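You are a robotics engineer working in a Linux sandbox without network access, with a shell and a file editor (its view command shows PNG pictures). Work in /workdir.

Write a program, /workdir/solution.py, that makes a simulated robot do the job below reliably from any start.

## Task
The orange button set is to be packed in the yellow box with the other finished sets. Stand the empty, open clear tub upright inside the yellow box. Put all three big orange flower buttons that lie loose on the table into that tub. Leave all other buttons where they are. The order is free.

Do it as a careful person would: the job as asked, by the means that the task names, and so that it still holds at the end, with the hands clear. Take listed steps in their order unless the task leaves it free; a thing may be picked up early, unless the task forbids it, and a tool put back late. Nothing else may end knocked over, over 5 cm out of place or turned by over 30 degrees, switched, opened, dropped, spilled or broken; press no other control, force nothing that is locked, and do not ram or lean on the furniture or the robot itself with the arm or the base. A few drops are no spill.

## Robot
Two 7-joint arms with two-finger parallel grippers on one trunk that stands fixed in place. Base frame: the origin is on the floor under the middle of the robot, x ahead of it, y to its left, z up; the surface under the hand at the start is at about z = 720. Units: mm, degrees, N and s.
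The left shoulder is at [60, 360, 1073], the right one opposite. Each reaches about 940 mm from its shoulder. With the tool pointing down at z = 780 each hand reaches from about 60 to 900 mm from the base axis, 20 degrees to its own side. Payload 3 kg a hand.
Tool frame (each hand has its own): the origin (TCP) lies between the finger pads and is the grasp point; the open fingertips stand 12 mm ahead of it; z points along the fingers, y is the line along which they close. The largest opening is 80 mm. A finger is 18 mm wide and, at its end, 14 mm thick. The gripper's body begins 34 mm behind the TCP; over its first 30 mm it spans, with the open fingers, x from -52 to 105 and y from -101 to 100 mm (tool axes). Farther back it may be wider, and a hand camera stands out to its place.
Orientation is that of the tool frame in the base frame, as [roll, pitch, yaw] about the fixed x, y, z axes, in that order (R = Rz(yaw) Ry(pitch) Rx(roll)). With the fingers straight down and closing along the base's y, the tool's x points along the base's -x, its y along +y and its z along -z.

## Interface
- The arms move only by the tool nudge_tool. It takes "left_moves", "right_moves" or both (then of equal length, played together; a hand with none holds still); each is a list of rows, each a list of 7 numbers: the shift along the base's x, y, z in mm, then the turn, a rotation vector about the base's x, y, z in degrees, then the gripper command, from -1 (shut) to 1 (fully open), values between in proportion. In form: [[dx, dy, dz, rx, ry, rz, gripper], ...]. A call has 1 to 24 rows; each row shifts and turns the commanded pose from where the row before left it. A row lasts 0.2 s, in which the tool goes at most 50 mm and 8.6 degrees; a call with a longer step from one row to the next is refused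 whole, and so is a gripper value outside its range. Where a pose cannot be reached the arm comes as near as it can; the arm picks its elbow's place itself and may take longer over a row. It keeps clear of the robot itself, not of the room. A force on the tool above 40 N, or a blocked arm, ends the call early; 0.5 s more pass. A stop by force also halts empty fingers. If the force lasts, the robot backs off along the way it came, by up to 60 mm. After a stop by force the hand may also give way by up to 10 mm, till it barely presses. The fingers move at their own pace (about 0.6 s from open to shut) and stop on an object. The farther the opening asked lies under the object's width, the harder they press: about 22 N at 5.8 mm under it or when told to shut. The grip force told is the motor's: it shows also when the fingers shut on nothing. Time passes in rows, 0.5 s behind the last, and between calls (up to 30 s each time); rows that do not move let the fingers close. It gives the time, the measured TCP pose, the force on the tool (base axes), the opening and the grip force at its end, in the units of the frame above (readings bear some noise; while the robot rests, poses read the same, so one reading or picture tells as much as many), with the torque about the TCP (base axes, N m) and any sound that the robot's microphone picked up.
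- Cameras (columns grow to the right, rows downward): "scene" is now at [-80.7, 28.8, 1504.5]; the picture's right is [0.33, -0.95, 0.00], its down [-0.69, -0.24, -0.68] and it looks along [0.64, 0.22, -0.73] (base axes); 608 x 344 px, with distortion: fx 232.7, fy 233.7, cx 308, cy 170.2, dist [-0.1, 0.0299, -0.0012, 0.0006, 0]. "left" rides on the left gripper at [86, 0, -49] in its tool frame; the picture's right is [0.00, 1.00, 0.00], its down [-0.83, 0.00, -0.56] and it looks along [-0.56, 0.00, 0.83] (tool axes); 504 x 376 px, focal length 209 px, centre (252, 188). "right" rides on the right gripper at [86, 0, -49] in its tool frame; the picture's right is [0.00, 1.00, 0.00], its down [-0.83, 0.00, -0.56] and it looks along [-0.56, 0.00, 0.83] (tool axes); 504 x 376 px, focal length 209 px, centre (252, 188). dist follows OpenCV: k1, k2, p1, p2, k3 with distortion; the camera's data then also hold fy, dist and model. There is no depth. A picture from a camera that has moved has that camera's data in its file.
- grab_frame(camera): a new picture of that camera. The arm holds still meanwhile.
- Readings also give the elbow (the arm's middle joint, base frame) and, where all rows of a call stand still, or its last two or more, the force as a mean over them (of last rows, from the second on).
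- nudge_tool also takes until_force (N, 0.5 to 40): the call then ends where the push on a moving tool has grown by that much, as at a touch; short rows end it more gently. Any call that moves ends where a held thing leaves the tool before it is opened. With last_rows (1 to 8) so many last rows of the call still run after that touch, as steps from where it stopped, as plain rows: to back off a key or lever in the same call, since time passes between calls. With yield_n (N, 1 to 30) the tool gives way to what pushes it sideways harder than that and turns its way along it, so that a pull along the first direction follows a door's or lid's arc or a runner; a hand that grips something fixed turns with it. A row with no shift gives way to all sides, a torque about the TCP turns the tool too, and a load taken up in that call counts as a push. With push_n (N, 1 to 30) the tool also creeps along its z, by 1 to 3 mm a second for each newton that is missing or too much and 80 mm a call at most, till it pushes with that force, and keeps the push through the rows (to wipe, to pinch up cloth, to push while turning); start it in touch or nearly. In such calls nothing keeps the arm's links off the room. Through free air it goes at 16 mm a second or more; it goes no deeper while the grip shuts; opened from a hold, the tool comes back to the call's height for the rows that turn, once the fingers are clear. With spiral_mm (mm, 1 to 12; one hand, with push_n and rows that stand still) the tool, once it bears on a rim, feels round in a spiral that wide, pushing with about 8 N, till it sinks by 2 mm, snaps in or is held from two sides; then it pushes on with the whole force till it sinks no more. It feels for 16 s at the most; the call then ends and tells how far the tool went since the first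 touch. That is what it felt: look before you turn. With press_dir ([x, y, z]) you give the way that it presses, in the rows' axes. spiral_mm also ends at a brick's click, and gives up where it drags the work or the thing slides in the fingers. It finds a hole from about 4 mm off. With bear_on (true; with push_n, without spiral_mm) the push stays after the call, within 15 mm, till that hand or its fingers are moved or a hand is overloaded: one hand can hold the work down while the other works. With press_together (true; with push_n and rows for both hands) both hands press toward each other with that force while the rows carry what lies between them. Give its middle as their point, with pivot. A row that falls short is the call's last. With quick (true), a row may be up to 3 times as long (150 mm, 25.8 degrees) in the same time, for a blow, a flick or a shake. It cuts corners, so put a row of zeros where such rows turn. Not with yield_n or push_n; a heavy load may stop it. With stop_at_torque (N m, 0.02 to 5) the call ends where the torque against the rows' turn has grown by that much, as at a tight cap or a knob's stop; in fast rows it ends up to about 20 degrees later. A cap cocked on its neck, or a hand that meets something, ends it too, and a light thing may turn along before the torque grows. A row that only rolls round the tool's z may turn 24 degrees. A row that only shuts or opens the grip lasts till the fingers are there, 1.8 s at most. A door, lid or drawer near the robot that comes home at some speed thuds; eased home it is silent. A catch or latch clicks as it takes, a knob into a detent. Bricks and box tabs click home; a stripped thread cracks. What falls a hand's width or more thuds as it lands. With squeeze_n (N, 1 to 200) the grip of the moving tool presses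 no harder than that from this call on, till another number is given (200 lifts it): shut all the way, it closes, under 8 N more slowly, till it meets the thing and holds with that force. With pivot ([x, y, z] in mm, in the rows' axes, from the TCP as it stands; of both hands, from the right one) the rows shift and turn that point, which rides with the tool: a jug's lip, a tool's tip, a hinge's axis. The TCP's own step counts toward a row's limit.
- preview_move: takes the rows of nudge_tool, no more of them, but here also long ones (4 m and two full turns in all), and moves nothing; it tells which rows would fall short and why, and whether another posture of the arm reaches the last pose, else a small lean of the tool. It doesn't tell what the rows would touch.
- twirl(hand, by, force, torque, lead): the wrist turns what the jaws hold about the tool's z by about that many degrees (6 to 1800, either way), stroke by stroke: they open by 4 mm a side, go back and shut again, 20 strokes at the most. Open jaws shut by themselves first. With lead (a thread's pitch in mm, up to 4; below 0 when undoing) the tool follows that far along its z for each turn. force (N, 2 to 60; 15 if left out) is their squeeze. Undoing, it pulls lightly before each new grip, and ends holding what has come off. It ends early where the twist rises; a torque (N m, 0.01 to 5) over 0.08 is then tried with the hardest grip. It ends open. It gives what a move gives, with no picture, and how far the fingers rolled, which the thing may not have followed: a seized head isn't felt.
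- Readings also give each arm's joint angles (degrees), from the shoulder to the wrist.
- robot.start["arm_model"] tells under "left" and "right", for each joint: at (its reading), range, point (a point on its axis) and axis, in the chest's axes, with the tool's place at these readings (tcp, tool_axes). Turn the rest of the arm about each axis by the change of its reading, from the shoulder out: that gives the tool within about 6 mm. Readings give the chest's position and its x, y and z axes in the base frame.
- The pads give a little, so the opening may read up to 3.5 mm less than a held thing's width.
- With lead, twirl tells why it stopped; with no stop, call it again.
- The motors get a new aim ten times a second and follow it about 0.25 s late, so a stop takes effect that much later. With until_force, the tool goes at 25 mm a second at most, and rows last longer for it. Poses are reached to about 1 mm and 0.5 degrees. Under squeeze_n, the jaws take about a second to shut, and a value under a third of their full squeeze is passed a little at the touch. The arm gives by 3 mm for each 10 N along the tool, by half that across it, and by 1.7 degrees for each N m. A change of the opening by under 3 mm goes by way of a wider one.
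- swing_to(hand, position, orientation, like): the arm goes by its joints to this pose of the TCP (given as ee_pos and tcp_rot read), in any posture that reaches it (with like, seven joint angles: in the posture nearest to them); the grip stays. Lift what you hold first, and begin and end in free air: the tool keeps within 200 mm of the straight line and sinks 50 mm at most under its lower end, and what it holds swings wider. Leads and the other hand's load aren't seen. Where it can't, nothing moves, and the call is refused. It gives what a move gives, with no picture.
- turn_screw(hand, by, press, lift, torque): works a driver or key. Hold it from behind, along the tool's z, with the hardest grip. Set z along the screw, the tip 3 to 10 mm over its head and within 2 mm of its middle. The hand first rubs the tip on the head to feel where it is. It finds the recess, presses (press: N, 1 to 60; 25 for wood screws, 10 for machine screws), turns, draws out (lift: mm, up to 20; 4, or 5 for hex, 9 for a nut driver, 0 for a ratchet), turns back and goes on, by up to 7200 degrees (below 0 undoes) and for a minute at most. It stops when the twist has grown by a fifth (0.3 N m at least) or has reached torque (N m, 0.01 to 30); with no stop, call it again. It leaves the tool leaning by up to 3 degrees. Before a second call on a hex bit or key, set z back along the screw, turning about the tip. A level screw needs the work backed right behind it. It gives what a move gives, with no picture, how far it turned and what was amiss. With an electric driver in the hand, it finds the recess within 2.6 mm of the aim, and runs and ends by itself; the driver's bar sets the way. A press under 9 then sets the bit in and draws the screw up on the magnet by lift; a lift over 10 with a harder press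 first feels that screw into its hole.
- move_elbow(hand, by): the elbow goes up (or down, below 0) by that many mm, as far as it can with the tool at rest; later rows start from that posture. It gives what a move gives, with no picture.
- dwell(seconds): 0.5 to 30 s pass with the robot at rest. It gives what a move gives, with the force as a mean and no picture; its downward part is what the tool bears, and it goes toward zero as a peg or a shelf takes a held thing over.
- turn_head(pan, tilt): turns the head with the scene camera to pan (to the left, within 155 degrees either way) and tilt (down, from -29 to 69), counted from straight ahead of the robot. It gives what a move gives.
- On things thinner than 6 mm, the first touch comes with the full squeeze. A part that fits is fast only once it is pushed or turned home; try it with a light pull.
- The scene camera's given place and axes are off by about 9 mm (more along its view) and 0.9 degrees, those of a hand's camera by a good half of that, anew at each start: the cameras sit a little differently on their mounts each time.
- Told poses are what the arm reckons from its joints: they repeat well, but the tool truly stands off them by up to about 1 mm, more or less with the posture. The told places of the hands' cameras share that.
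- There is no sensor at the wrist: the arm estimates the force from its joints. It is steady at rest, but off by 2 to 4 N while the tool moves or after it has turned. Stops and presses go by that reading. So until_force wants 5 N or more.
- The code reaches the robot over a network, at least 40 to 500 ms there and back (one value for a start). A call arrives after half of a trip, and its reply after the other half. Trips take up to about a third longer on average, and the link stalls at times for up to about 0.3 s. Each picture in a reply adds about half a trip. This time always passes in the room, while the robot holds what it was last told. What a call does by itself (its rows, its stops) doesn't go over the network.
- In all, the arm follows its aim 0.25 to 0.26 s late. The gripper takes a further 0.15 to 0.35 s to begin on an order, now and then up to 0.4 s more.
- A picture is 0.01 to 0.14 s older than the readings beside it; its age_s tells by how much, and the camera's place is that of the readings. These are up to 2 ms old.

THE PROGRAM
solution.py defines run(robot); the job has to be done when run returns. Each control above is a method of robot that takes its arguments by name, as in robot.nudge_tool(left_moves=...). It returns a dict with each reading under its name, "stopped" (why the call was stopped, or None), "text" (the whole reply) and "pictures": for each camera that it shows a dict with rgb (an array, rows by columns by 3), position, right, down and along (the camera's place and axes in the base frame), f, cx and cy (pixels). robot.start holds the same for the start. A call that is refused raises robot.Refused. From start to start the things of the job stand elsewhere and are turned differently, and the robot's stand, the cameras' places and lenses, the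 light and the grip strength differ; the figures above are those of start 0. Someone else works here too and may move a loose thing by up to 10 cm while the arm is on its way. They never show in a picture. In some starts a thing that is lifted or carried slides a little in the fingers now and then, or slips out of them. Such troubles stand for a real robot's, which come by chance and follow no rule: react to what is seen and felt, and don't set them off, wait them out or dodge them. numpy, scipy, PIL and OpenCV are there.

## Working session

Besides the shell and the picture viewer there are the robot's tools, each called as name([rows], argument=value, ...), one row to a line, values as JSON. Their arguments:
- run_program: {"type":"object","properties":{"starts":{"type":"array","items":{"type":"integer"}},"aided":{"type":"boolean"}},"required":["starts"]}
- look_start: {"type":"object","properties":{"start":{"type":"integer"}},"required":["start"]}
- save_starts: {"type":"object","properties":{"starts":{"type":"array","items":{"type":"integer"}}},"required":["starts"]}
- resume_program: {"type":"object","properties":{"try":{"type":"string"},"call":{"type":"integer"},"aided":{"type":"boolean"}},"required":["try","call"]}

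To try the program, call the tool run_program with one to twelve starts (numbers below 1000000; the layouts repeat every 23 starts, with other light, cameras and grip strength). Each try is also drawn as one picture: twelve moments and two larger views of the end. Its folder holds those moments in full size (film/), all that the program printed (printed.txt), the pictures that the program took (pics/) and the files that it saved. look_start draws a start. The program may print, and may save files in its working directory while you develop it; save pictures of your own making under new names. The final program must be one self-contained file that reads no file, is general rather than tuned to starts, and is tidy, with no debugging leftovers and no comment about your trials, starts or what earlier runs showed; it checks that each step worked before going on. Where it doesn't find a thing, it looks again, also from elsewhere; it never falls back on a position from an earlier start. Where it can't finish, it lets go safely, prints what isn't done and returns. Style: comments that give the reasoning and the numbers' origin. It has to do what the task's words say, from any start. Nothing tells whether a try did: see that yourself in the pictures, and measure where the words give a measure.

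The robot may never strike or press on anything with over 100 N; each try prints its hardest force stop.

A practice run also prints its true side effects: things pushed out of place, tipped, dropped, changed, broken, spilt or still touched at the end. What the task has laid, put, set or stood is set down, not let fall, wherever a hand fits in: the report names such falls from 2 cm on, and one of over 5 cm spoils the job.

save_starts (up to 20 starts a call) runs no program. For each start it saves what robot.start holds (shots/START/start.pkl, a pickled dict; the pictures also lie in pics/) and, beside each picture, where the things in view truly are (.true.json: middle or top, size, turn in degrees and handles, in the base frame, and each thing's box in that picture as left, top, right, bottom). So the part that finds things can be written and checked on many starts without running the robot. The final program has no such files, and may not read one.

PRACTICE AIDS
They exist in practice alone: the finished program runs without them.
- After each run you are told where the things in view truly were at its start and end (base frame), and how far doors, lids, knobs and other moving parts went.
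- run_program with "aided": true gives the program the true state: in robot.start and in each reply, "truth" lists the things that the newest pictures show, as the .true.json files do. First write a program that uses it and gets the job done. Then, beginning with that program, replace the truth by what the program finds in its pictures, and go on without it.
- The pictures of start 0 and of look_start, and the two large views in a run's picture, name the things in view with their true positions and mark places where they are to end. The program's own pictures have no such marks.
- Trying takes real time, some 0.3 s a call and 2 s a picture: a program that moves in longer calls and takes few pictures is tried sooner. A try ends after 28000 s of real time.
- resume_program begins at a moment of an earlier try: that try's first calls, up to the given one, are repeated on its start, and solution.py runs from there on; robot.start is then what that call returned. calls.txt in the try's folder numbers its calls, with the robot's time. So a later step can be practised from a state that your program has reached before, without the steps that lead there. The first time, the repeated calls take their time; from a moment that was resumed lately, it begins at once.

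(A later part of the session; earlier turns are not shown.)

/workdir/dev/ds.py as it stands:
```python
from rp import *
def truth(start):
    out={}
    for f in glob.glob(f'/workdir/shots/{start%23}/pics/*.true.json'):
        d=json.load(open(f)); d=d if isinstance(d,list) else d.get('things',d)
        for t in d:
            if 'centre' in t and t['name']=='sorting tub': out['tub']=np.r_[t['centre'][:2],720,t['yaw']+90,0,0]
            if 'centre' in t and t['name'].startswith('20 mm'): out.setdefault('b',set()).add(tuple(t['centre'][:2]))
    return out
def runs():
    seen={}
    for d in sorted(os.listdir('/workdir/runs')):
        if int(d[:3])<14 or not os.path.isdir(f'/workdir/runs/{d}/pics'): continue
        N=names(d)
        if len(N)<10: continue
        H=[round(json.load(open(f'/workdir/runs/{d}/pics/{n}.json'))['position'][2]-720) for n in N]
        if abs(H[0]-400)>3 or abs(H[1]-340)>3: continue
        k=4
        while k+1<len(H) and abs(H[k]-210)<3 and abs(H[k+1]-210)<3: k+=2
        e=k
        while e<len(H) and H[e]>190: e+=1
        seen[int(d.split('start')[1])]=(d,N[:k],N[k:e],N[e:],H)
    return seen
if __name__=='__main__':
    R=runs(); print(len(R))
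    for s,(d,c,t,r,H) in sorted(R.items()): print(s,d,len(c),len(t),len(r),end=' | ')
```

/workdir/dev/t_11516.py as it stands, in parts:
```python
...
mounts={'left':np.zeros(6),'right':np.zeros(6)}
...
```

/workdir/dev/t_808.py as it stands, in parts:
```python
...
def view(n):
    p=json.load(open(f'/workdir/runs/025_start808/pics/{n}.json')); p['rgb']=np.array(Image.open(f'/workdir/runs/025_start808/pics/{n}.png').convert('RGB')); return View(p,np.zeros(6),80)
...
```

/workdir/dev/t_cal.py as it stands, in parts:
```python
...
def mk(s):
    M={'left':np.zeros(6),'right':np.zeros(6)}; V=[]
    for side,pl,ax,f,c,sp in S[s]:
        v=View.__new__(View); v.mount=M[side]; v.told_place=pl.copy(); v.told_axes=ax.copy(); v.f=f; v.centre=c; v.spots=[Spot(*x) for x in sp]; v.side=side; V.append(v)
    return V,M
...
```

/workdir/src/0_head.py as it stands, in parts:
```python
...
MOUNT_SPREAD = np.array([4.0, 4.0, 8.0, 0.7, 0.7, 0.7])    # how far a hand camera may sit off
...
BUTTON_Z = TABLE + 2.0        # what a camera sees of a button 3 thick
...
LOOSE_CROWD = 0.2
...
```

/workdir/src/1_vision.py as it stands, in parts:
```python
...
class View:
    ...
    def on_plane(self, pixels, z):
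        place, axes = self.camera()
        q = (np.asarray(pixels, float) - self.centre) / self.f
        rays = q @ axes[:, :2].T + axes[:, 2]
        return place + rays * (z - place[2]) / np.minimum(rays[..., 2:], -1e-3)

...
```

```bash
cd /workdir; sed -n 860,1361p solution.py
```

```text
                views += pair
                if all(any(np.linalg.norm(place - mark) < 30 for _, place in view.placed_spots()) for view in pair):
                    break
        self.mismatch = calibrate(views, mounts)
        # Half of the 9 that the fingers have to spare round a button.
        if self.mismatch > 4.5:
            raise Trouble("the cameras could not be brought to agree")

    def loose_in(self, view):
        """Big orange buttons in the view that lie on the table, not in a tub or the box."""
        return [place for spot, place in view.placed_spots()
                if spot.orange and 12 < spot.size < 21 and spot.crowd < 0.55
                and not any(view.behind(place, *solid) for solid in self.solids(tub=False))
                and (self.tub is None or outside_by(place, self.tub, TUB, ring=1) > 0)]

    def table_fits(self, views, low, high):
        """Matches of the tub standing on the table between low and high, best first."""
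        return [fit for fit in search(TUB, views, TABLE, low, high)
                if all(outside_by(fit.pose, *solid) > 20 for solid in self.solids(tub=False))]

    def box_fits(self, views):
        """Matches of the tub, which may lean there, on the pile or, after a slip, on the box's rim."""
        levels = ((PILE, 70), (rim_height(self.box, BOX), 130))
        fits = [refine(TUB, views, fit.pose, range(6), (3.0, 1.5, 1.0)) for z, reach in levels
                for fit in search(TUB, views, z, self.box[:2] - reach, self.box[:2] + reach, count=3)]
        return [fit for fit in fits if outside_by(fit.pose, self.box, BOX) < 20]

    def see_tub(self, views, place):
        """Take the tub's pose from close views, if they show it within 130 of the pose `place`."""
        fits = self.table_fits(views, place[:2] - 130, place[:2] + 130)
        if self.at_box(place):
            fits += self.box_fits(views)
        if not fits:
            return False
        pose, score = max(fits, key=lambda fit: fit.score)
        known = self.tub is not None and not has_moved(self.tub, pose, 4)
        if score < (FAINT_MATCH if known else PAIR_MATCH if len(views) > 1 else CLEAR_MATCH):
            return False
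        # The tub looks the same both ways round; keep to the way that slots and grips were chosen for.
        if abs(fold(pose[3] - place[3])) > 90:
            pose = np.r_[pose[:3], pose[3] + 180, -pose[4:]]
        self.tub = pose
        return True

    def see_box(self, views):
        fit = search(BOX, views, TABLE, self.box[:2] - 130, self.box[:2] + 130, count=2)[0]
        if fit.score > CLEAR_MATCH:
            self.box = fit.pose
        return fit.score > CLEAR_MATCH

    def box_is_there(self, view):
        """Whether a view past the held tub, which hides too much for measuring, fits the box's pose.

        About half of the rim shows as a yellow border; chance matches reach 0.4.
        """
        fits = [refine(BOX, [view], self.box)] + search(BOX, [view], TABLE, self.box[:2] - 130, self.box[:2] + 130)
        least = max(0.4, max(fit.score for fit in fits) - 0.1)
        return any(fit.score > least and not has_moved(self.box, fit.pose, 8) for fit in fits)

    def tub_views(self, place):
        """Views from above. Only two tell a leaning tub's lean, or a tub from the floor's tiles."""
        if self.at_box(place):
            hand = self.eyes["left"]
            yaw = fold(self.box[3], 180) - 90 * hand.sign
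            targets = [self.box[:3] + 15 * unit(yaw) + shift * unit(yaw + 90) for shift in (-45, 45)]
            return [self.look_from(hand, hand.view_pose(target, 245, yaw, 25)) for target in targets]
        stances = [(0, 20)] + [(35, 5)] * (self.tub is None)
        # A thorough search tries the other hand first, whose camera may be the sharper one.
        for hand in self.hands_for(place)[::-1 if self.tub is None and self.thorough else 1]:
            poses = [hand.view_pose(place, 210 + turn, hand.bearing(place) + turn, pitch) for turn, pitch in stances]
            if not hand.blind and all(hand.suits(pose) for pose in poses):
                return [self.look_from(hand, pose) for pose in poses]
        return []

    def inspect_tub(self, place):
        """Look into the tub, for its pose and its buttons. Returns whether it is at or near place."""
        for _ in range(3):
            views = self.tub_views(place)
            if views and self.at_box(place):
                self.see_box(views)
            if not views or not self.see_tub(views, place):
                return False
            if np.linalg.norm(self.tub[:2] - place[:2]) < 40 or self.at_box(self.tub):
                break
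            # At the picture's edge half an outline is easily matched by chance, so it counts as a hint only.
            place, self.tub = self.tub, None
        else:
            return False
        self.packed, self.slot = count_buttons(views, self.tub, self.packed), free_slot(views[0], self.tub)
        if self.in_box(self.tub) and abs(self.tub[5]) > UPRIGHT:
            # A tub that leans to one side shows better than the colours where the pile is high.
            self.uphill = -thing_axes(self.tub)[:, 2]
        return True

    def survey(self):
        """Find the box, the two tubs and the loose buttons anew."""
        self.views = self.take_views(SURVEY + SECOND_SURVEY * self.thorough)
        if self.mismatch > 2.0:
            self.calibrate_cameras()
        box = search(BOX, self.views, TABLE, WORK_LOW, WORK_HIGH, count=3)[0]
        if box.score < CLEAR_MATCH:
            raise Trouble("the yellow box was not found")
        self.box, self.tub = box.pose, None
        self.stock = find_stock(self.views, self.box)
        if self.uphill is None:
            self.uphill = high_side(self.views, self.box) * unit(self.box[3] + 90)
        # From afar a table's corner can pass for the tub, so each match has to hold from close by.
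        # The box is looked into after the clear matches and before the doubtful ones. A match that
        # the arm failed to get to comes last, so that it cannot hold up the search again.
        fits = self.table_fits(self.views, WORK_LOW, WORK_HIGH) + [Fit(self.box, CLEAR_MATCH)]
        checked = []
        for pose, _ in sorted(fits, key=lambda fit: self.missed(fit.pose) - fit.score):
            if all(np.linalg.norm(pose[:2] - other[:2]) > 50 for other in checked):
                checked.append(pose)
                self.tub = None
                self.misses.append(pose)
                found = self.inspect_tub(pose)
                self.misses.pop()
                if found:
                    break
        else:
            self.tub = None
            raise Trouble("the clear tub was not found standing")
        self.loose = []
        sightings = [(np.linalg.norm(place - view.told_place), place)
                     for view in self.views for place in self.loose_in(view)]
        for _, place in sorted(sightings, key=lambda sighting: sighting[0]):
            if all(np.linalg.norm(place - other) > 12 for other in self.loose):
                self.loose.append(place)

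    def bare_place(self):
        """The barest patch of the table that both hands reach, away from where the tub was.

        Shadows make a patch only a little odd, while a button on it, a hundredth of its area, is
        fully so and weighs far more. The hand needs 110 between the tub's middle and a button (220
        where it leans steeply), and 170 between it and the box.
        """
        def untidiness(place):
            odd = clutter(self.views, place, 70)[1]
            cramped = np.interp([np.linalg.norm(b - place) for b in self.loose], (0, 110, 220), (5, 0.1, 0)).sum()
            crowded = any(outside_by(place, *solid) < 170 for solid in self.solids(tub=False))
            same = self.tub is not None and outside_by(place, self.tub, TUB) < 30
            return odd.mean() + 150 * np.mean(odd == 1) + cramped + crowded + same

        places = plane_grid((290, -200), (560, 130), 25.0, TABLE).reshape(-1, 3)
        return min((place for place in places if all(380 < hand.radius(place) < 660 for hand in self.hands.values())),
                   key=untidiness)

    # ------------------------------------------------------------ buttons

    def release_pose(self, hand, slack=0.0):
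        """Where the hand lets go of a button in the tub, and how far that is above the floor.

        The fingers part along the tub's length, and their tips stay a button's thickness above the
        floor (2 thick) so as not to press on those already there. Only the box can keep them higher.
        """
        place = carried(thing_frame(self.tub), self.slot + [0, 0, 2 + 3.5 + FINGERTIP])
        options = []
        for turn in (-90, 90):
            pose = hand.pose_of(tool_frame([*place, self.tub[3] + turn, 0, 0]))
            for extra in range(0, 45, 2):
                if clearance(carried(tool_frame(raised(pose, extra)), BODY), self.solids()) > 2:
                    if hand.suits(raised(pose, extra), slack):
                        options.append((raised(pose, extra), extra))
                    break
        return min(options, key=lambda o: 20 * o[1] + abs(hand.twist(o[0])), default=(None, None))

    def plan_pick(self, button, views, hands):
        """The hand and pose to pick the button with, or None.

        Of the poses that keep the hand off the tubs and the box, the best has the barest table under
        its fingers, leans least and leaves the least turning on the way to the tub.
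        """
        grid, odd = clutter(views, button, 45)
        odd[np.linalg.norm(grid - button, axis=2) < 13] = 0
        # Within 45 of the box only a steep lean, with the camera's side over the rim, lets the fingers in.
        leans = [0, 4, -4, 8, -8, 14, -14, -20] + [35, 40, 43] * int(outside_by(button, self.box, BOX) < 45)
        options = []
        for hand in hands:
            release, extra = self.release_pose(hand)
            if release is None or (extra > 10 and not self.in_box(self.tub)):
                continue
            for lean, yaw in itertools.product(leans, range(0, 360, 10)):
                # Leaning, the fingertips are lowest at one edge, which then has to meet the button.
                matrix = tool_frame([0, 0, 0, yaw, lean, 0])
                low = carried(matrix, [-9.0 * np.sign(lean), 0, FINGERTIP])[2]
                aim = carried(matrix, [np.clip(-0.5 * lean, -5, 5), 0, FINGERTIP])
                matrix[:3, 3] = [*(button - aim)[:2], TABLE - low]
                pose, tips = hand.pose_of(matrix), carried(matrix, fingers(BUTTON_OPENING))
                if (not hand.suits(pose) or clearance(carried(matrix, BODY), self.solids()) < 4
                        or any(outside_by(tips, *solid).min() < 3 for solid in self.solids())):
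                    continue
                under = (np.abs((grid - pose[:3]) @ unit(yaw)) < 12) & (np.abs((grid - button) @ unit(yaw + 90)) < 35)
                cost = (6000 * np.mean(odd[under] ** 2) + 8 * abs(lean) + 300 * self.missed(pose) + 40 * hand.resting()
                        + 0.3 * abs(pose[3] - release[3]) + 0.3 * abs(hand.twist(pose))
                        + 0.2 * (hand.stretch(pose) + hand.stretch(release)) + 300 * hand.blind)
                options.append(Pick(cost, hand, pose))
        return min(options, key=lambda option: option.cost, default=None)

    def pick_button(self, button, hand, pose):
        """Aim anew from right above the button, feel for the table, and grip it."""
        for _ in range(4):
            hand.opening = BUTTON_OPENING
            view = self.approach(hand, raised(pose, 60), button)
            seen = min(self.loose_in(view), key=lambda place: np.linalg.norm(place - button), default=None)
            if seen is None or np.linalg.norm(seen - button) > 130:
                raise Trouble("a button is no longer where it was seen")
            shift, button = seen - button, seen
            if np.linalg.norm(shift) < 6:
                break
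            plan = self.plan_pick(button, [view], [hand])
            if plan is None:
                raise Trouble("a button was moved out of this hand's way")
            pose = plan.pose
        else:
            raise Trouble("a button could not be aimed at")
        pose[:2] += shift[:2]
        self.loose = [place for place in self.loose if np.linalg.norm(place - button) > 12]
        # The button is 3 thick, so the tips have to be at the table itself, yet free to slide on it.
        # A touch 2.4 too high is a finger on another button, unless it comes again from another side.
        allowed = 2.4 + 3 * any(np.linalg.norm(miss[:2] - pose[:2]) < 15 for miss in self.misses)
        self.misses.append(pose)
        hand.move(raised(pose, 25))
        # The arm gives by 3 before a touch is told; aiming twice as deep makes sure that it is.
        hand.feel_to(raised(pose, -6), 11)
        if hand.pose[2] - pose[2] > allowed:
            raise Trouble("the fingers met something above the table")
        hand.move(raised(hand.pose, 0.7))
        hand.grip(0.0, squeeze_n=15.0)
        # A big flower is 18 to 19 across, and the pads give by up to 3.5.
        if not 14.5 < hand.width < 22:
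            hand.grip(BUTTON_OPENING)
            raise Trouble("the fingers did not get hold of a button")
        self.misses.pop()
        hand.load = carried(np.linalg.inv(tool_frame(pose)), button + block((-9, 9), (-9, 9), (-2, -2)))

    def put_button(self, hand):
        """Carry the button low to the tub, aim anew from above its rim, and set it on the floor."""
        def aim():
            pose = self.release_pose(hand, slack=8.0)[0]
            if pose is None:
                raise Trouble("the tub is out of this hand's reach")
            return pose

        for _ in range(4):
            pose, before = aim(), self.tub
            above = raised(pose, max(0.0, rim_height(self.tub, TUB) + 7 + FINGERTIP - pose[2]))
            hand.move(raised(hand.pose, max(0.0, TABLE + 47 + FINGERTIP - hand.pose[2])))
            self.go(hand, above)
            if hand.blind:
                break
            view = hand.look()
            if not self.see_tub([view], before):
                view = self.look_from(hand, hand.view_pose(before, 240, hand.pose[3], 15))
                if not self.see_tub([view], before):
                    raise Trouble("the tub is no longer where it was seen")
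            elif not has_moved(before, self.tub, 6):
                break
        else:
            raise Trouble("the tub could not be aimed at")
        pose = aim()
        hand.move(raised(pose, hand.pose[2] - pose[2]))
        if hand.feel_to(pose, 4) > 10:
            raise Trouble("the fingers met something above the tub's floor")
        hand.grip(26.0)
        hand.move(raised(hand.pose, 60), stride=20.0)

    def pack_button(self):
        plans = [self.plan_pick(button, self.views, self.hands.values()) for button in self.loose]
        if None in plans and self.shifts < 3 and not self.set_down:
            # The tub may be what is in the way, or stand where the hand that gets the button can't go.
            return self.shift_tub()
        self.loose = [button for button, plan in zip(self.loose, plans) if plan is not None]
        if not self.loose:
            return None
        plans = [plan for plan in plans if plan is not None]
        easiest = min(range(len(plans)), key=lambda k: plans[k].cost)
        button, plan = self.loose.pop(easiest), plans[easiest]
        before = self.packed
        self.pick_button(button, plan.hand, plan.pose)
        self.put_button(plan.hand)
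        if not self.inspect_tub(self.tub) or self.packed <= before:
            raise Trouble("the button is not to be seen in the tub")

    # ------------------------------------------------------------ the tub

    def plan_carry(self, hand, goals):
        """The grip and the goal (of those given) for carrying the tub with this hand, or None.

        The deepest pinch that keeps the hand off the box is best, as it outlasts a slide. A short
        wall leaves the fingers more room in the box, so a long one is for an awkward tub only.
        """
        def fits(pose):
            matrix, solids = tool_frame(pose), self.solids(tub=False)
            return (hand.suits(pose) and clearance(carried(matrix, BODY), solids) > 1
                    and not meets_wall(carried(matrix, fingers(WALL_OPENING)), solids))

        options = []
        for wall, flip, depth, lean in itertools.product((0, 90, 180, 270), (1, -1), range(8, -5, -2), (0, 8, -8)):
            grip = tub_grip(wall, flip, depth, lean)
            start = hand.pose_of(thing_frame(self.tub) @ grip)
            for goal in goals if fits(start) else []:
                finish = hand.pose_of(thing_frame(goal) @ grip)
                if fits(finish):
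                    cost = (3 * (wall % 180) - 40 * depth + 15 * abs(lean) + 4 * tilt_of(goal)
                            + 300 * self.missed(start) + 0.3 * abs(start[3] - finish[3])
                            + sum(0.3 * abs(hand.twist(pose)) + 0.25 * hand.stretch(pose) for pose in (start, finish)))
                    options.append((cost, grip, goal))
        return min(options, key=lambda option: option[0])[1:] if options else None

    def pick_tub(self, hand, grip):
        """Aim anew from just above the wall and pinch it. Returns False if the tub's pose calls for a new plan."""
        before, pose = self.tub, hand.pose_of(thing_frame(self.tub) @ grip)
        hand.opening = WALL_OPENING
        view = self.approach(hand, backed_off(pose, 58), before)
        if not self.see_tub([view], before) or has_moved(before, self.tub, 25):
            # Should the tub be there after all, the next plan comes at it from another side.
            self.misses.append(pose)
            if not self.inspect_tub(self.tub):
                raise Trouble("the tub is no longer where it was seen")
            return False
        # One view tells height and lean less well than the two before it, but place and heading better.
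        self.tub = np.r_[self.tub[:2], before[2], self.tub[3], before[4:]]
        if has_moved(before, self.tub, 6):
            return False
        pose = hand.pose_of(thing_frame(self.tub) @ grip)
        self.misses.append(pose)
        hand.move(backed_off(pose, 32))
        if hand.feel_to(pose, 3) > 4:
            raise Trouble("the fingers met something above the tub's wall")
        hand.grip(0.0, squeeze_n=200.0)
        if not 1.0 < hand.width < 8.0:
            hand.grip(WALL_OPENING)
            raise Trouble("the fingers did not get hold of the tub's wall")
        self.misses.pop()
        self.grip, self.set_down = grip, False
        # The tub sags by up to 4 and may slide, so it is reckoned to hang 9 lower than it should.
        hand.load = carried(np.linalg.inv(grip), outline(TUB, raised(np.zeros(6), -9))[0][0])
        # 20 clears the bags and buttons on the table, and a slip from there does no harm.
        hand.move(raised(hand.pose, 20), stride=10.0)
        return True

    def held_pose(self, hand):
        matrix = tool_frame(hand.pose) @ np.linalg.inv(self.grip)
        return np.r_[matrix[:3, 3], Rotation.from_matrix(matrix[:3, :3]).as_euler("ZYX", degrees=True)]

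    def check_grip(self, hand, view):
        """Correct the grip where the view shows that the tub has slid, by over the fit's noise of 7."""
        expected = self.held_pose(hand)
        fit = refine(TUB, [view], expected, range(6), (5.0, 3.0, 1.5, 1.0))
        if fit.score > CLEAR_MATCH and np.abs(fit.pose - expected).max() > 7:
            self.grip = np.linalg.inv(thing_frame(fit.pose)) @ tool_frame(hand.pose)

    def setting_pose(self, hand, goal):
        """The hand's pose that sets the tub at goal, and how far its body has to stay above that."""
        pose, extra = hand.pose_of(thing_frame(goal) @ self.grip), 0
        while clearance(carried(tool_frame(raised(pose, extra)), BODY), self.solids(tub=False)) < 1:
            extra += 1
        return raised(pose, extra), extra

    def let_go_of_tub(self, hand, goal):
        """Lower the tub to goal or to a touch, part the fingers a little and draw them off its wall."""
        pose = self.setting_pose(hand, goal)[0]
        hand.move(raised(pose, hand.pose[2] - pose[2]))
        # On the table whatever stops the tub also bears it; in the box it may hang on the wall.
        if hand.feel_to(pose, 8) > 10 and self.in_box(goal):
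            hand.move(raised(pose, BOX.rings[0][3]), stride=15.0)
            raise Trouble("the tub met something on its way down")
        hand.grip(14.0)
        self.grip, self.tub = None, goal
        hand.move(backed_off(hand.pose, 33), stride=5.0)
        hand.move(raised(hand.pose, 40))

    def stand_on_table(self, hand, goal):
        self.go(hand, raised(hand.pose_of(thing_frame(goal) @ self.grip), 20))
        self.check_grip(hand, hand.look())
        self.let_go_of_tub(hand, goal)

    def shift_tub(self):
        """Move the tub to a bare patch that both hands reach."""
        place = self.bare_place()
        goals = [np.r_[place, heading, 0, 0] for heading in range(0, 360, 30)]
        for hand in self.hands_for(self.tub):
            plan = self.plan_carry(hand, goals)
            if plan is not None:
                break
        else:
            raise Trouble("no hand can take hold of the tub")
        if self.pick_tub(hand, plan[0]):
            self.stand_on_table(hand, plan[1])
            self.shifts += 1
            if not self.inspect_tub(self.tub):
                raise Trouble("the tub is not to be seen where it was set down")

    def box_goals(self):
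        """Poses for letting go of the tub 3 above the pile, lengthwise in the box, either way round.

        With the held end 3 degrees up, the hand's body clears the box's rim by 8 more.
        """
        across = unit(self.box[3] + 90)
        place = self.box[:2] + PILE_SHIFT * np.sign(across @ self.uphill) * across[:2]
        return [np.r_[place, PILE + 3 + 0.5 * abs(pitch), self.box[3] + turn, pitch, 0]
                for turn in (0, 180) for pitch in (0, -3, 3)]

    def stand_tub_in_box(self):
        """Carry the tub over the box with the left hand, on whose side it is, aim anew and lower it."""
        hand = self.hands["left"]
        plan = self.plan_carry(hand, self.box_goals())
        if plan is None:
            self.placings += 1
            return self.shift_tub()
        if not self.pick_tub(hand, plan[0]):
            return None
        goal = plan[1]
        # travel keeps the tub low till it comes near the box, and ends above the rim.
        self.go(hand, hand.pose_of(thing_frame(goal) @ self.grip))
        view = hand.look()
        self.check_grip(hand, view)
        if not hand.blind and not self.box_is_there(view):
            raise Trouble("the box is no longer where it was seen")
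        if self.setting_pose(hand, goal)[1] > 10:
            raise Trouble("the tub has slid too far in the fingers")
        self.let_go_of_tub(hand, goal)
        # Should a button be missing, it is searched for once more, now that the tub hides none of the table.
        self.set_down, self.thorough = True, False
        self.placings += 1
        if not self.inspect_tub(goal):
            raise Trouble("the tub is not to be seen in the box")
        return None

    # ------------------------------------------------------------ the whole

    def undone(self):
        """What is still to do, in words."""
        parts = []
        if self.packed < BUTTONS:
            parts.append(f"{BUTTONS - self.packed} of the {BUTTONS} orange buttons not seen in the tub")
        if self.tub is None or not self.in_box(self.tub):
            parts.append("tub not in the box")
        elif tilt_of(self.tub) > UPRIGHT:
            parts.append(f"tub leans by {tilt_of(self.tub):.0f} degrees")
        elif not self.set_down:
            parts.append("tub fell into the box")
        return parts

    def free_hands(self):
        """Set whatever is held on a bare patch of the table, and lift the hands clear."""
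        for hand in self.hands.values():
            if hand.load is not None and self.grip is not None:
                self.stand_on_table(hand, np.r_[self.bare_place(), self.held_pose(hand)[3], 0, 0])
            elif hand.load is not None:
                pose = np.r_[self.bare_place()[:2], TABLE + FINGERTIP + 1, hand.pose[3], 0, 0]
                self.go(hand, raised(pose, 46))
                hand.feel_to(pose, 4)
                hand.grip(BUTTON_OPENING)
        self.grip = None
        for hand in self.hands.values():
            # 190 clears even a tub that has slipped onto the box's rim.
            if hand.pose[2] < TABLE + 180:
                hand.move(raised(hand.pose, TABLE + 190 - hand.pose[2]), stride=25.0)

    def work(self):
        troubles, fresh = 0, False
        for _ in range(4 * MOST_TROUBLES):
            try:
                if not fresh:
                    self.free_hands()
                    self.survey()
                    fresh = True
                elif not self.undone():
                    break
                elif self.packed < BUTTONS and self.loose:
                    self.pack_button()
                elif self.packed < BUTTONS and not self.thorough:
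                    fresh, self.thorough = False, True
                elif not self.set_down or (tilt_of(self.tub) > UPRIGHT and self.placings < 3):
                    self.stand_tub_in_box()
                else:
                    break
            except Trouble as trouble:
                print("Looking again, as", trouble)
                troubles, self.thorough, fresh = troubles + 1, not fresh, False
                if troubles == MOST_TROUBLES:
                    break

    def withdraw(self):
        """End with both hands empty and at rest; a second and third go follow a slip or a stop."""
        for _ in range(3):
            try:
                self.free_hands()
                for hand in self.hands.values():
                    hand.retire(self.solids())
                return
            except Trouble as trouble:
                print("Withdrawing again, as", trouble)


def run(robot):
    job = Job(robot)
    job.work()
    job.withdraw()
    print("Not done: " + "; ".join(job.undone()) if job.undone() else "Done.")
```

```bash
cd /workdir; cat dev/t_11516.py; echo ------; cat dev/t_cal2.py; echo ------; cat dev/t_cal.py; ls /tmp/2_calib.pkl; cat dev/rp.py; cat dev/build.sh
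```

```text
from rp import *
import types
src=''.join(open(f'/workdir/src/{p}.py').read() for p in('0_head','1_vision','2_calib','3_outline'))
src=src.replace("            values = least_squares(residuals, values, args=(a, b), loss=\"cauchy\", f_scale=2 * gate).x","            values = least_squares(residuals, values, args=(a, b), loss=\"cauchy\", f_scale=2 * gate).x; print('  gate',gate,len(a),values,np.abs(values/spread).max().round(1))")
exec(src)
run='052_start11516'
ns=names(run); ns.sort(key=lambda n:int(n.split('_')[0]))
mounts={'left':np.zeros(6),'right':np.zeros(6)}
views=[View(pic(run,n),mounts[n.split('_')[1]],80) for n in ns[:36]]
for V in (views[:8],views[8:22],views[22:36]):
    print(calibrate(V,mounts))
for n,v in zip(ns[22:36],views[22:36]):
    print(n,v.told_place.round(),[(*p[:2].round().astype(int).tolist(),round(s.size),'o'*int(s.orange)) for s,p in v.placed_spots() if s.crowd<0.2 and s.size>8])
------
import sys
from t_cal import *
G=pickle.load(open('/tmp/2_calib.pkl','rb')); rng=np.random.default_rng(0)
for scale,move in ((1,0),(1.6,0),(1,1),(1.6,1)):
    R=[]
    for s in [s for s in sorted(S) if len(S[s])>4]:
        for rep in range(6):
            V,M=mk(s); M['left'][:]=G[s][4:10]; M['right'][:]=G[s][10:]
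            if move:
                O=[p for v in V for sp,p in v.placed_spots() if sp.orange and sp.crowd<.2]; o=O[rng.integers(len(O))]; k=rng.integers(1,8); d=unit(rng.uniform(0,360))*rng.uniform(5,100)
                for v in V[k:]: v.spots=[sp._replace(pixel=v.project(p+d)) if np.linalg.norm(p-o)<8 else sp for sp,p in v.placed_spots()]
            E={k:rng.normal(size=6)*[3.3,3,5.5,.32,.32,.32]*scale for k in M}; C=[v.camera() for v in V]
            test=[]
            for v,(pl,ax) in zip(V,C):
                px=np.array([[252,130],[150,80],[350,200.]]); test.append((px,v.on_plane(px,722)))
            for v,(pl,ax) in zip(V,C):
                e=E[v.side]; v.told_axes=ax@cv2.Rodrigues(np.radians(e[3:]))[0].T; v.told_place=pl-v.told_axes@e[:3]
            for k in M: M[k][:]=0
            m=calibrate(V,M); err=max(np.linalg.norm(v.on_plane(px,722)-p,axis=1).max() for v,(px,p) in list(zip(V,test))[4:])
            R.append((s,m,err,max(np.abs(M[k]/MOUNT_SPREAD).max() for k in M)))
    R=np.array(R); bad=R[:,2]>3
    print(scale,move,'n',len(R),'err>3',bad.sum(),'err>6',(R[:,2]>6).sum(),'unflagged(m<2)',(bad&(R[:,1]<2)).sum(),'false alarm',(~bad&(R[:,1]>2)).sum(),'p50/p95',np.percentile(R[:,2],[50,95]))
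    if len(sys.argv)>2: print(R[bad][:12])
------
from ds import *
import sys
g=source('0_head','1_vision',sys.argv[1],'3_outline','4_hand','5_job'); globals().update(g)
S=pickle.load(open('spots.pkl','rb'))
def mk(s):
    M={'left':np.zeros(6),'right':np.zeros(6)}; V=[]
    for side,pl,ax,f,c,sp in S[s]:
        v=View.__new__(View); v.mount=M[side]; v.told_place=pl.copy(); v.told_axes=ax.copy(); v.f=f; v.centre=c; v.spots=[Spot(*x) for x in sp]; v.side=side; V.append(v)
    return V,M
def spread(V):
    P=[(v.side,p) for v in V for sp,p in v.placed_spots() if sp.orange and sp.crowd<.2 and 12<sp.size<21 and np.linalg.norm(p-v.told_place)<480]
    A=np.array([p for _,p in P]); e={'left':[0],'right':[0]}
    for side,p in P:
        near=A[np.linalg.norm(A-p,axis=1)<22]; e[side].append(np.linalg.norm(p-np.median(near,axis=0)))
    return np.array([max(e['left']),max(e['right'])])
if __name__=='__main__':
    out={}
    for s in sorted(S):
        V,M=mk(s); m=calibrate(V,M); z=max(np.abs(M[k]/MOUNT_SPREAD).max() for k in M); e=spread(V); out[s]=(m,z,*e,*M['left'],*M['right'])
        if len(sys.argv)>2 or z>2 or e.max()>2 or m>1: print(s,round(m,2),'z',round(z,1),M['left'],M['right'],e)
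    A=np.array(list(out.values())); np.set_printoptions(precision=2); print(np.percentile(A[:,:4],[50,90,100],axis=0)); print('rms',np.sqrt((A[:,4:]**2).mean(0)))
    pickle.dump(out,open(f'/tmp/{sys.argv[1]}.pkl','wb'))
/tmp/2_calib.pkl
from load import *
import json, os
from PIL import Image
np.set_printoptions(suppress=True, precision=1, linewidth=200)
def pic(run,n):
    p=json.load(open(f'/workdir/runs/{run}/pics/{n}.json')); p['rgb']=np.array(Image.open(f'/workdir/runs/{run}/pics/{n}.png').convert('RGB')); return p
def names(run): return sorted(f[:-4] for f in os.listdir(f'/workdir/runs/{run}/pics') if f.endswith('.png') and not f.startswith('000'))
#!/bin/sh
cd /workdir; cat src/[0-5]_*.py "$@" > solution.py; python3 -m py_compile solution.py && wc -l solution.py
```

```bash
cd /workdir/dev; time python3 t_cal2.py 2_calib v 2>&1 | tail -60; python3 t_11516.py
```

```text
1 0 n 324 err>3 0 err>6 0 unflagged(m<2) 0 false alarm 0 p50/p95 [0.1 0.5]
[]
1.6 0 n 324 err>3 1 err>6 1 unflagged(m<2) 1 false alarm 6 p50/p95 [0.1 0.5]
[[2316.     0.8    8.3    2.3]]
1 1 n 324 err>3 10 err>6 7 unflagged(m<2) 4 false alarm 0 p50/p95 [0.2 1.3]
[[   1.     1.3    8.9    3.2]
 [   8.     inf   13.4    4.8]
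 [  20.     inf   20.6    9. ]
 [  20.     inf   17.5    5.3]
 [ 303.     1.1    7.5    2.3]
 [ 808.     2.2    3.5    1.6]
 [ 909.     inf   16.3    8.3]
 [2301.     0.5    4.1    1.4]
 [4608.     2.    14.4    3.2]
 [4609.     0.4    3.7    1.3]]
1.6 1 n 324 err>3 13 err>6 11 unflagged(m<2) 5 false alarm 10 p50/p95 [0.2 2.1]
[[   3.     inf   29.7    7. ]
 [   3.     inf   19.     4.4]
 [  16.     inf   20.7    5.3]
 [  17.     inf   19.1    5.1]
 [  17.     0.8    6.4    2. ]
 [  20.     0.7    3.2    2.9]
 [  21.     inf   23.9    5.2]
 [2301.     1.1    3.5    1.8]
 [2306.     inf   28.1   11.1]
 [2316.     inf   16.5    7.2]
 [2316.    10.9   25.5    1.2]
 [2316.     0.9    8.1    1.5]]
  gate 3.5 18 [ -1.8  -0.8 -20.3  -0.    1.8  -2.6  -0.6   2.1  16.8   0.7   0.3   0.4] 3.8
  gate 1.5 39 [ 1.7 -9.6 -2.2 -1.7  0.7 -1.  -0.5  2.3 17.   0.7  0.3  0.2] 2.5
  gate 0.7 41 [  1.8 -13.5   1.1  -2.6   0.6  -0.8  -0.6   2.3  17.1   0.7   0.3   0.2] 3.7
inf
  gate 3.5 24 [  7.5   3.9 -36.8   0.8  -0.6  -1.2  -0.7   2.2  17.1   0.7   0.3   0.3] 4.6
  gate 1.5 47 [  6.   -4.  -13.6  -0.8  -0.7  -0.6  -0.8   2.1  17.4   0.6   0.4   0.4] 2.2
  gate 0.7 49 [  8.3 -14.1 -11.3  -3.   -1.2  -0.7  -1.    2.3  17.1   0.7   0.4   0.4] 4.3
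inf
  gate 3.5 32 [-0.7 -8.2 18.1 -0.6  1.2  0.5 -1.3  2.4 17.5  0.7  0.4  0.3] 2.3
  gate 1.5 64 [ 1.8 -4.6 14.2  0.1  0.4  0.5 -0.6  2.4 17.5  0.7  0.3  0.3] 2.2
  gate 0.7 96 [ 2.  -4.6 14.2  0.1  0.4  0.5 -0.6  2.4 17.6  0.7  0.3  0.3] 2.2
0.41925388717159734
068_left [ 370.  131. 1120.] [(250, -57, 17, 'o'), (275, -45, 17, 'o'), (516, -294, 13, ''), (521, -335, 13, ''), (542, -313, 13, '')]
070_left [ 570.  140. 1060.] []
074_right [ 371. -241. 1120.] [(250, -57, 16, 'o'), (275, -45, 16, 'o'), (457, -330, 15, 'o'), (516, -293, 12, ''), (521, -335, 12, ''), (543, -313, 12, '')]
076_right [ 570. -270. 1059.] [(457, -330, 16, 'o'), (517, -294, 12, ''), (522, -335, 12, ''), (543, -313, 13, ''), (646, -433, 16, '')]
079_right [ 330. -400. 1020.] [(548, -414, 13, ''), (456, -331, 17, 'o'), (562, -385, 13, 'o')]
081_right [ 520. -130. 1019.] [(274, -45, 17, 'o')]
084_right [ 640. -401. 1039.] [(612, -448, 18, 'o'), (645, -429, 16, ''), (786, -445, 20, '')]
088_left [ 330.  200. 1020.] []
090_left [ 471.    0. 1020.] [(516, -293, 13, ''), (521, -334, 14, ''), (542, -312, 13, ''), (648, -445, 12, '')]
092_left [ 639.  280. 1040.] []
096_right [ 467. -258.  929.] [(457, -330, 18, 'o'), (516, -293, 13, ''), (521, -334, 13, ''), (542, -312, 13, '')]
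098_right [ 561. -308.  929.] [(457, -330, 18, 'o'), (521, -334, 12, ''), (516, -293, 12, ''), (542, -312, 13, '')]
102_left [277.  27. 930.] [(274, -45, 18, 'o'), (249, -56, 18, 'o'), (516, -293, 14, ''), (543, -312, 14, ''), (522, -334, 14, ''), (457, -330, 20, 'o'), (569, -410, 22, '')]
105_left [261. -78. 930.] [(250, -56, 18, 'o'), (275, -44, 18, 'o')]
real	1m57.216s
user	1m56.935s
sys	0m0.076s
```

```bash
cd /workdir; cat src/2_calib.py | head -8; nproc; cat dev/load.py; cat dev/ds.py | head -40
```

```text
def calibrate(views, mounts):
    """Correct the hand cameras' mounts, in place, till all views agree on where the buttons lie.

    Two spots are paired where neither has another partner within a gate, which narrows as the mounts
    improve. Gates and errors count in degrees of view, as a far spot seen aslant may be off by more
    than the gap to its neighbour. The robust loss drops buttons that were moved meanwhile.
2
import glob, pickle, numpy as np
def source(*parts):
    g={}; exec(compile(''.join(open(f'/workdir/src/{p}.py').read() for p in parts),'src','exec'),g); return g
def logs(pat='runs/011_*'):
    return {d.split('start')[-1]:pickle.load(open(d+'/log.pkl','rb')) for d in sorted(glob.glob('/workdir/'+pat))}
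def truths(L,name):
    return np.unique([t['centre']+[t['yaw']] for e in L for t in e[3] if t['name'].startswith(name) and 'centre' in t],axis=0)
from rp import *
def truth(start):
    out={}
    for f in glob.glob(f'/workdir/shots/{start%23}/pics/*.true.json'):
        d=json.load(open(f)); d=d if isinstance(d,list) else d.get('things',d)
        for t in d:
            if 'centre' in t and t['name']=='sorting tub': out['tub']=np.r_[t['centre'][:2],720,t['yaw']+90,0,0]
            if 'centre' in t and t['name'].startswith('20 mm'): out.setdefault('b',set()).add(tuple(t['centre'][:2]))
    return out
def runs():
    seen={}
    for d in sorted(os.listdir('/workdir/runs')):
        if int(d[:3])<14 or not os.path.isdir(f'/workdir/runs/{d}/pics'): continue
        N=names(d)
        if len(N)<10: continue
        H=[round(json.load(open(f'/workdir/runs/{d}/pics/{n}.json'))['position'][2]-720) for n in N]
        if abs(H[0]-400)>3 or abs(H[1]-340)>3: continue
        k=4
        while k+1<len(H) and abs(H[k]-210)<3 and abs(H[k+1]-210)<3: k+=2
        e=k
        while e<len(H) and H[e]>190: e+=1
        seen[int(d.split('start')[1])]=(d,N[:k],N[k:e],N[e:],H)
    return seen
if __name__=='__main__':
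    R=runs(); print(len(R))
    for s,(d,c,t,r,H) in sorted(R.items()): print(s,d,len(c),len(t),len(r),end=' | ')
```

```bash
cd /workdir; cat > src/2b_calib.py <<'EOF'


def calibrate(views, mounts):
    """Correct the hand cameras' mounts, in place, till all views agree on where the buttons lie.

    Two spots are paired where neither has another partner within a gate, which narrows as the mounts
    improve. Gates and errors count in degrees of view, as a far spot seen aslant may be off by more
    than the gap to its neighbour. The robust loss drops buttons that were moved meanwhile.
    Returns the mismatch left, in mm, of the hand that agrees less well.
    """
    hands = list(mounts)
    spots = [[s for s in view.spots if s.crowd < LOOSE_CROWD and s.size > 8] for view in views]
    pixels = np.array([s.pixel for row in spots for s in row]).reshape(-1, 2)
    orange = np.array([s.orange for row in spots for s in row])
    owner = np.array([k for k, row in enumerate(spots) for _ in row], int)

    def places(values):
        for hand, value in zip(hands, values.reshape(-1, 6)):
            mounts[hand][:] = value
        return np.vstack([v.on_plane(pixels[owner == k], BUTTON_Z) for k, v in enumerate(views)])

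    def distances(values):
        found = places(values)
        return np.where(alike & ~together, np.linalg.norm(found[:, None] - found[None], axis=2), np.inf)

    def pairs(values, gate):
        near = distances(values) < gate * lever
        alone = near & (near.astype(int) @ together == 1)
        return np.nonzero(np.triu(alone & alone.T))

    def residuals(values, a, b):
        found = places(values)
        # A spot's middle is good to about 0.15 degrees, half a pixel.
        errors = (found[a] - found[b])[:, :2] / (0.15 * lever[a, b, None])
        return np.r_[errors.ravel(), values / spread]

    def settle(values, gates):
        for gate in gates:
            a, b = pairs(values, gate)
            if len(a) >= 4:
                values = least_squares(residuals, values, args=(a, b), loss="cauchy", f_scale=2 * gate).x
        return values

    def merit(values):
        return np.exp(-0.5 * (distances(values) / (SIG * lever)) ** 2).sum() / 2 - PRI * np.sum((values / spread) ** 2)

    spread = np.tile(MOUNT_SPREAD, len(hands))
    rays = places(0 * spread) - np.array([view.told_place for view in views])[owner]
    per_degree = np.radians(1) * (rays ** 2).sum(1) / -rays[:, 2]
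    lever = np.hypot(per_degree[:, None], per_degree[None])
    alike, together = orange[:, None] == orange[None], owner[:, None] == owner[None]
    guesses = [np.array([[0, 0, z, 0, 0, 0] for z in shifts], float).ravel()
               for shifts in itertools.product(ZS, repeat=len(hands))]
    values = max((settle(guess, gates) for guess in guesses for gates in GATES), key=merit)
    # No camera sits that far off, so the spots were paired wrongly.
    if len(pairs(values, 0.7)[0]) < 4 or np.abs(values / spread).max() > 3.5:
        return np.inf
    apart = distances(values).min(1)
    own = [np.array([view.mount is mounts[hand] for view in views])[owner] for hand in hands]
    return max(float(np.median(apart[mine])) if mine.any() else np.inf for mine in own)


import os
SIG, PRI, ZS, GATES = eval(os.environ.get("CAL", "0.25, 0.1, (0, -12, 12), [(3.5, 1.5, 0.7)]"))
EOF
cd dev; sed -e "s/'2_calib'/'2b_calib'/" -e '/^src=src.replace/d' -e '/^for n,v in/,$d' -e 's/print(calibrate(V,mounts))/t=time.time(); print(calibrate(V,mounts),mounts,time.time()-t)/' -e 's/import types/import time/' t_11516.py > t_11516b.py; python3 t_11516b.py; CAL="0.25,0.1,(0,-12,12),[(2.0,1.0,0.7)]" python3 t_11516b.py
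```

```text
0.1803521689828111 {'left': array([ 2.4, -5.3, 14.9, -0. ,  0.4,  0.5]), 'right': array([-0.6,  2. , 17.4,  0.6,  0.3,  0.3])} 0.7379662990570068
0.5258511960181129 {'left': array([ 2. , -4. , 14.3,  0.2,  0.4,  0.4]), 'right': array([-0.3,  2. , 17.8,  0.7,  0.2,  0.3])} 2.149447202682495
0.4192540052303506 {'left': array([ 2. , -4.6, 14.2,  0.1,  0.4,  0.5]), 'right': array([-0.6,  2.4, 17.6,  0.7,  0.3,  0.3])} 1.252664566040039
0.18035223644653436 {'left': array([ 2.4, -5.3, 14.9, -0. ,  0.4,  0.5]), 'right': array([-0.6,  2. , 17.4,  0.6,  0.3,  0.3])} 0.710857629776001
0.5258504858665954 {'left': array([ 2. , -4. , 14.3,  0.2,  0.4,  0.4]), 'right': array([-0.3,  2. , 17.8,  0.7,  0.2,  0.3])} 1.920905590057373
0.4192541563067585 {'left': array([ 2. , -4.6, 14.2,  0.1,  0.4,  0.5]), 'right': array([-0.6,  2.4, 17.6,  0.7,  0.3,  0.3])} 1.2051780223846436
```

```bash
cd /workdir/dev; export OMP_NUM_THREADS=1 OPENBLAS_NUM_THREADS=1; sed -e 's/((1,0),(1.6,0),(1,1),(1.6,1))/((1.6,0),(1,1))/' t_cal2.py > t_cal3.py; (CAL="0.25,0.1,(0,-12,12),[(2.0,1.0,0.7)]" timeout 560 python3 t_cal3.py 2b_calib v > /tmp/c1.txt 2>&1 &  CAL="0.25,0.1,(0,-12,12),[(3.5,1.5,0.7)]" timeout 560 python3 t_cal3.py 2b_calib v > /tmp/c2.txt 2>&1; wait); cat /tmp/c1.txt; echo; cat /tmp/c2.txt
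```

```text
1.6 0 n 324 err>3 2 err>6 2 unflagged(m<2) 2 false alarm 5 p50/p95 [0.1 0.6]
[[  16.     0.9    9.3    1.7]
 [2316.     0.8    8.4    2.2]]
1 1 n 324 err>3 0 err>6 0 unflagged(m<2) 0 false alarm 0 p50/p95 [0.2 1.1]
[]

1.6 0 n 324 err>3 0 err>6 0 unflagged(m<2) 0 false alarm 5 p50/p95 [0.1 0.5]
[]
1 1 n 324 err>3 7 err>6 4 unflagged(m<2) 4 false alarm 0 p50/p95 [0.2 1.5]
[[   4.     0.6   14.6    2.9]
 [ 606.     inf   28.7    3.8]
 [1010.     0.9    5.5    1.2]
 [1010.     0.7    3.     0.9]
 [4604.     1.6    5.6    1.9]
 [4613.     2.6   15.5    2.9]
 [4617.     inf    9.3    3.6]]
```

```bash
cd /workdir/dev; export OMP_NUM_THREADS=1 OPENBLAS_NUM_THREADS=1; (CAL="0.25,0.1,(0,-12,12),[(2.0,1.0,0.7),(3.5,1.5,0.7)]" python3 t_cal3.py 2b_calib v > /tmp/c1.txt 2>&1 &  CAL="0.25,0.1,(0,-12,12),[(2.5,1.2,0.7)]" python3 t_cal3.py 2b_calib v > /tmp/c2.txt 2>&1; wait); cat /tmp/c1.txt; echo; cat /tmp/c2.txt
```

```text
Still running in the background as job /tmp/bash_jobs.1000/4975b6d1843d (pid 12342).
```

```bash
cat /tmp/bash_jobs.1000/4975b6d1843d/rc; cat /tmp/c1.txt; echo; cat /tmp/c2.txt; cd /workdir; cmp solution.py backup/v052.py && echo same; ls src
```

```text
0
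1.6 0 n 324 err>3 0 err>6 0 unflagged(m<2) 0 false alarm 5 p50/p95 [0.1 0.5]
[]
1 1 n 324 err>3 0 err>6 0 unflagged(m<2) 0 false alarm 0 p50/p95 [0.2 1.1]
[]

1.6 0 n 324 err>3 1 err>6 1 unflagged(m<2) 0 false alarm 5 p50/p95 [0.1 0.6]
[[2316.     inf   27.9    4. ]]
1 1 n 324 err>3 2 err>6 1 unflagged(m<2) 2 false alarm 0 p50/p95 [0.2 1.3]
[[   4.     0.6   14.6    2.9]
 [4604.     0.5    4.     1.2]]
same
0_head.py
1_vision.py
2_calib.py
2b_calib.py
3_outline.py
4_hand.py
5_job.py
9_blind.py
9_dev.py
9_drop.py
```

```bash
cd /workdir; cp src/2_calib.py backup/2_calib_v052.py; rm src/2b_calib.py; cat > src/2_calib.py <<'EOF'


def calibrate(views, mounts):
    """Correct the hand cameras' mounts, in place, till all views agree on where the buttons lie.

    Two spots are paired where neither has another partner within a gate, which narrows as the mounts
    improve. Gates and errors count in degrees of view, as a far spot seen aslant may be off by more
    than the gap to its neighbour. The robust loss drops buttons that were moved meanwhile.
    Returns the mismatch left, in mm, of the hand that agrees less well.
    """
    hands = list(mounts)
    spots = [[s for s in view.spots if s.crowd < LOOSE_CROWD and s.size > 8] for view in views]
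    pixels = np.array([s.pixel for row in spots for s in row]).reshape(-1, 2)
    orange = np.array([s.orange for row in spots for s in row])
    owner = np.array([k for k, row in enumerate(spots) for _ in row], int)
    alike, together = orange[:, None] == orange[None], owner[:, None] == owner[None]
    spread = np.tile(MOUNT_SPREAD, len(hands))

    def places(values):
        for hand, value in zip(hands, values.reshape(-1, 6)):
            mounts[hand][:] = value
        return np.vstack([v.on_plane(pixels[owner == k], BUTTON_Z) for k, v in enumerate(views)])

    rays = places(0 * spread) - np.array([view.told_place for view in views])[owner]
    per_degree = np.radians(1) * (rays ** 2).sum(1) / -rays[:, 2]
    lever = np.hypot(per_degree[:, None], per_degree[None])

    def distances(values):
        found = places(values)
        return np.where(alike & ~together, np.linalg.norm(found[:, None] - found[None], axis=2), np.inf)

    def pairs(values, gate):
        near = distances(values) < gate * lever
        alone = near & (near.astype(int) @ together == 1)
        return np.nonzero(np.triu(alone & alone.T))

    def residuals(values, a, b):
        found = places(values)
        # A spot's middle is good to about 0.15 degrees, half a pixel.
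        errors = (found[a] - found[b])[:, :2] / (0.15 * lever[a, b, None])
        return np.r_[errors.ravel(), values / spread]

    def settle(values, gates):
        for gate in gates:
            a, b = pairs(values, gate)
            if len(a) >= 4:
                values = least_squares(residuals, values, args=(a, b), loss="cauchy", f_scale=2 * gate).x
        return values

    def merit(values):
        """The number of pairs that agree to about a pixel; between equals the smaller correction wins."""
        agreeing = np.exp(-0.5 * (distances(values) / (0.25 * lever)) ** 2).sum() / 2
        return agreeing - 0.1 * np.sum((values / spread) ** 2)

    # A camera is off most along its view, enough to pair a button with its neighbour, so the fit also
    # sets out from one and a half spreads to either side. Wide gates catch a camera that is far off,
    # narrow ones keep out a button that was moved a little.
    guesses = [np.outer(shifts, [0, 0, 1.5 * MOUNT_SPREAD[2], 0, 0, 0]).ravel()
               for shifts in itertools.product((0, -1, 1), repeat=len(hands))]
    values = max((settle(guess, gates) for guess in guesses for gates in ((2.0, 1.0, 0.7), (3.5, 1.5, 0.7))), key=merit)
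    # No camera sits 3.5 spreads off, so the spots would have been paired wrongly.
    if len(pairs(values, 0.7)[0]) < 4 or np.abs(values / spread).max() > 3.5:
        return np.inf
    apart = distances(values).min(1)
    own = [np.array([view.mount is mounts[hand] for view in views])[owner] for hand in hands]
    return max(float(np.median(apart[mine])) if mine.any() else np.inf for mine in own)
EOF
cd dev; export OMP_NUM_THREADS=1 OPENBLAS_NUM_THREADS=1; sed -i "s/'2b_calib'/'2_calib'/" t_11516b.py; python3 t_11516b.py; cp /tmp/2_calib.pkl /tmp/2_calib_old.pkl; time python3 t_cal.py 2_calib; python3 - <<'EOF'
import pickle,numpy as np
a=pickle.load(open('/tmp/2_calib_old.pkl','rb')); b=pickle.load(open('/tmp/2_calib.pkl','rb'))
d=np.array([np.abs(np.array(a[s][4:])-np.array(b[s][4:])).max() for s in a]); print(len(d), np.sort(d)[-6:].round(2))
from t_cal3 import mk if False else None
EOF
python3 - <<'EOF'
import pickle,numpy as np
a=pickle.load(open('/tmp/2_calib_old.pkl','rb')); b=pickle.load(open('/tmp/2_calib.pkl','rb'))
d=np.array([np.abs(np.array(a[s][4:])-np.array(b[s][4:])).max() for s in a]); print(len(d), np.sort(d)[-6:].round(2))
import sys; sys.argv=['x','2_calib']
from t_cal import *
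s=sorted(S)[0]
V,M=mk(s)
for v in V: v.spots=[]
print('no spots',calibrate(V,M))
V,M=mk(s); V=[v for v in V if v.side=='left']; print('one hand',calibrate(V,{'left':M['left']}))
V,M=mk(s)
for v in V:
    if v.side=='left': v.spots=[]
print('left sees nothing',calibrate(V,M))
EOF
cd /workdir; dev/build.sh; awk 'length>120' solution.py
```

```text
0.1803521689828111 {'left': array([ 2.4, -5.3, 14.9, -0. ,  0.4,  0.5]), 'right': array([-0.6,  2. , 17.4,  0.6,  0.3,  0.3])} 1.6773929595947266
0.5258504858665954 {'left': array([ 2. , -4. , 14.3,  0.2,  0.4,  0.4]), 'right': array([-0.3,  2. , 17.8,  0.7,  0.2,  0.3])} 3.0400750637054443
0.4192541563067585 {'left': array([ 2. , -4.6, 14.2,  0.1,  0.4,  0.5]), 'right': array([-0.6,  2.4, 17.6,  0.7,  0.3,  0.3])} 2.5684823989868164
18 0.13 z 2.2 [ 8.6  1.5  5.3 -0.3 -0.2  0.2] [-4.9  1.9  0.9  0.   0.5  0.7] [0.4 0.2]
2305 0.24 z 2.4 [ 9.5  0.3 10.6 -0.3  0.1  0.8] [ 1.9  0.2  0.3  0.1 -0.2  0.2] [0.4 0.8]
2307 0.19 z 2.1 [ 2.3 -0.2  0.3  0.4  0.   0.3] [-8.4  1.1  2.5 -0.2 -0.  -0.4] [0.5 0.7]
[[0.25 1.23 0.53 0.48]
 [0.41 1.74 0.94 0.83]
 [0.57 2.37 1.35 1.21]]
rms [3.5  2.98 4.91 0.35 0.27 0.35 2.65 2.49 6.29 0.28 0.26 0.33]
55 [0. 0. 0. 0. 0. 0.]
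no spots inf
one hand 0.3569889647550011
left sees nothing inf
1380 solution.py
real	1m18.257s
user	1m18.067s
sys	0m0.040s
  File "<stdin>", line 4
    from t_cal3 import mk if False else None
                          ^^
SyntaxError: invalid syntax
```

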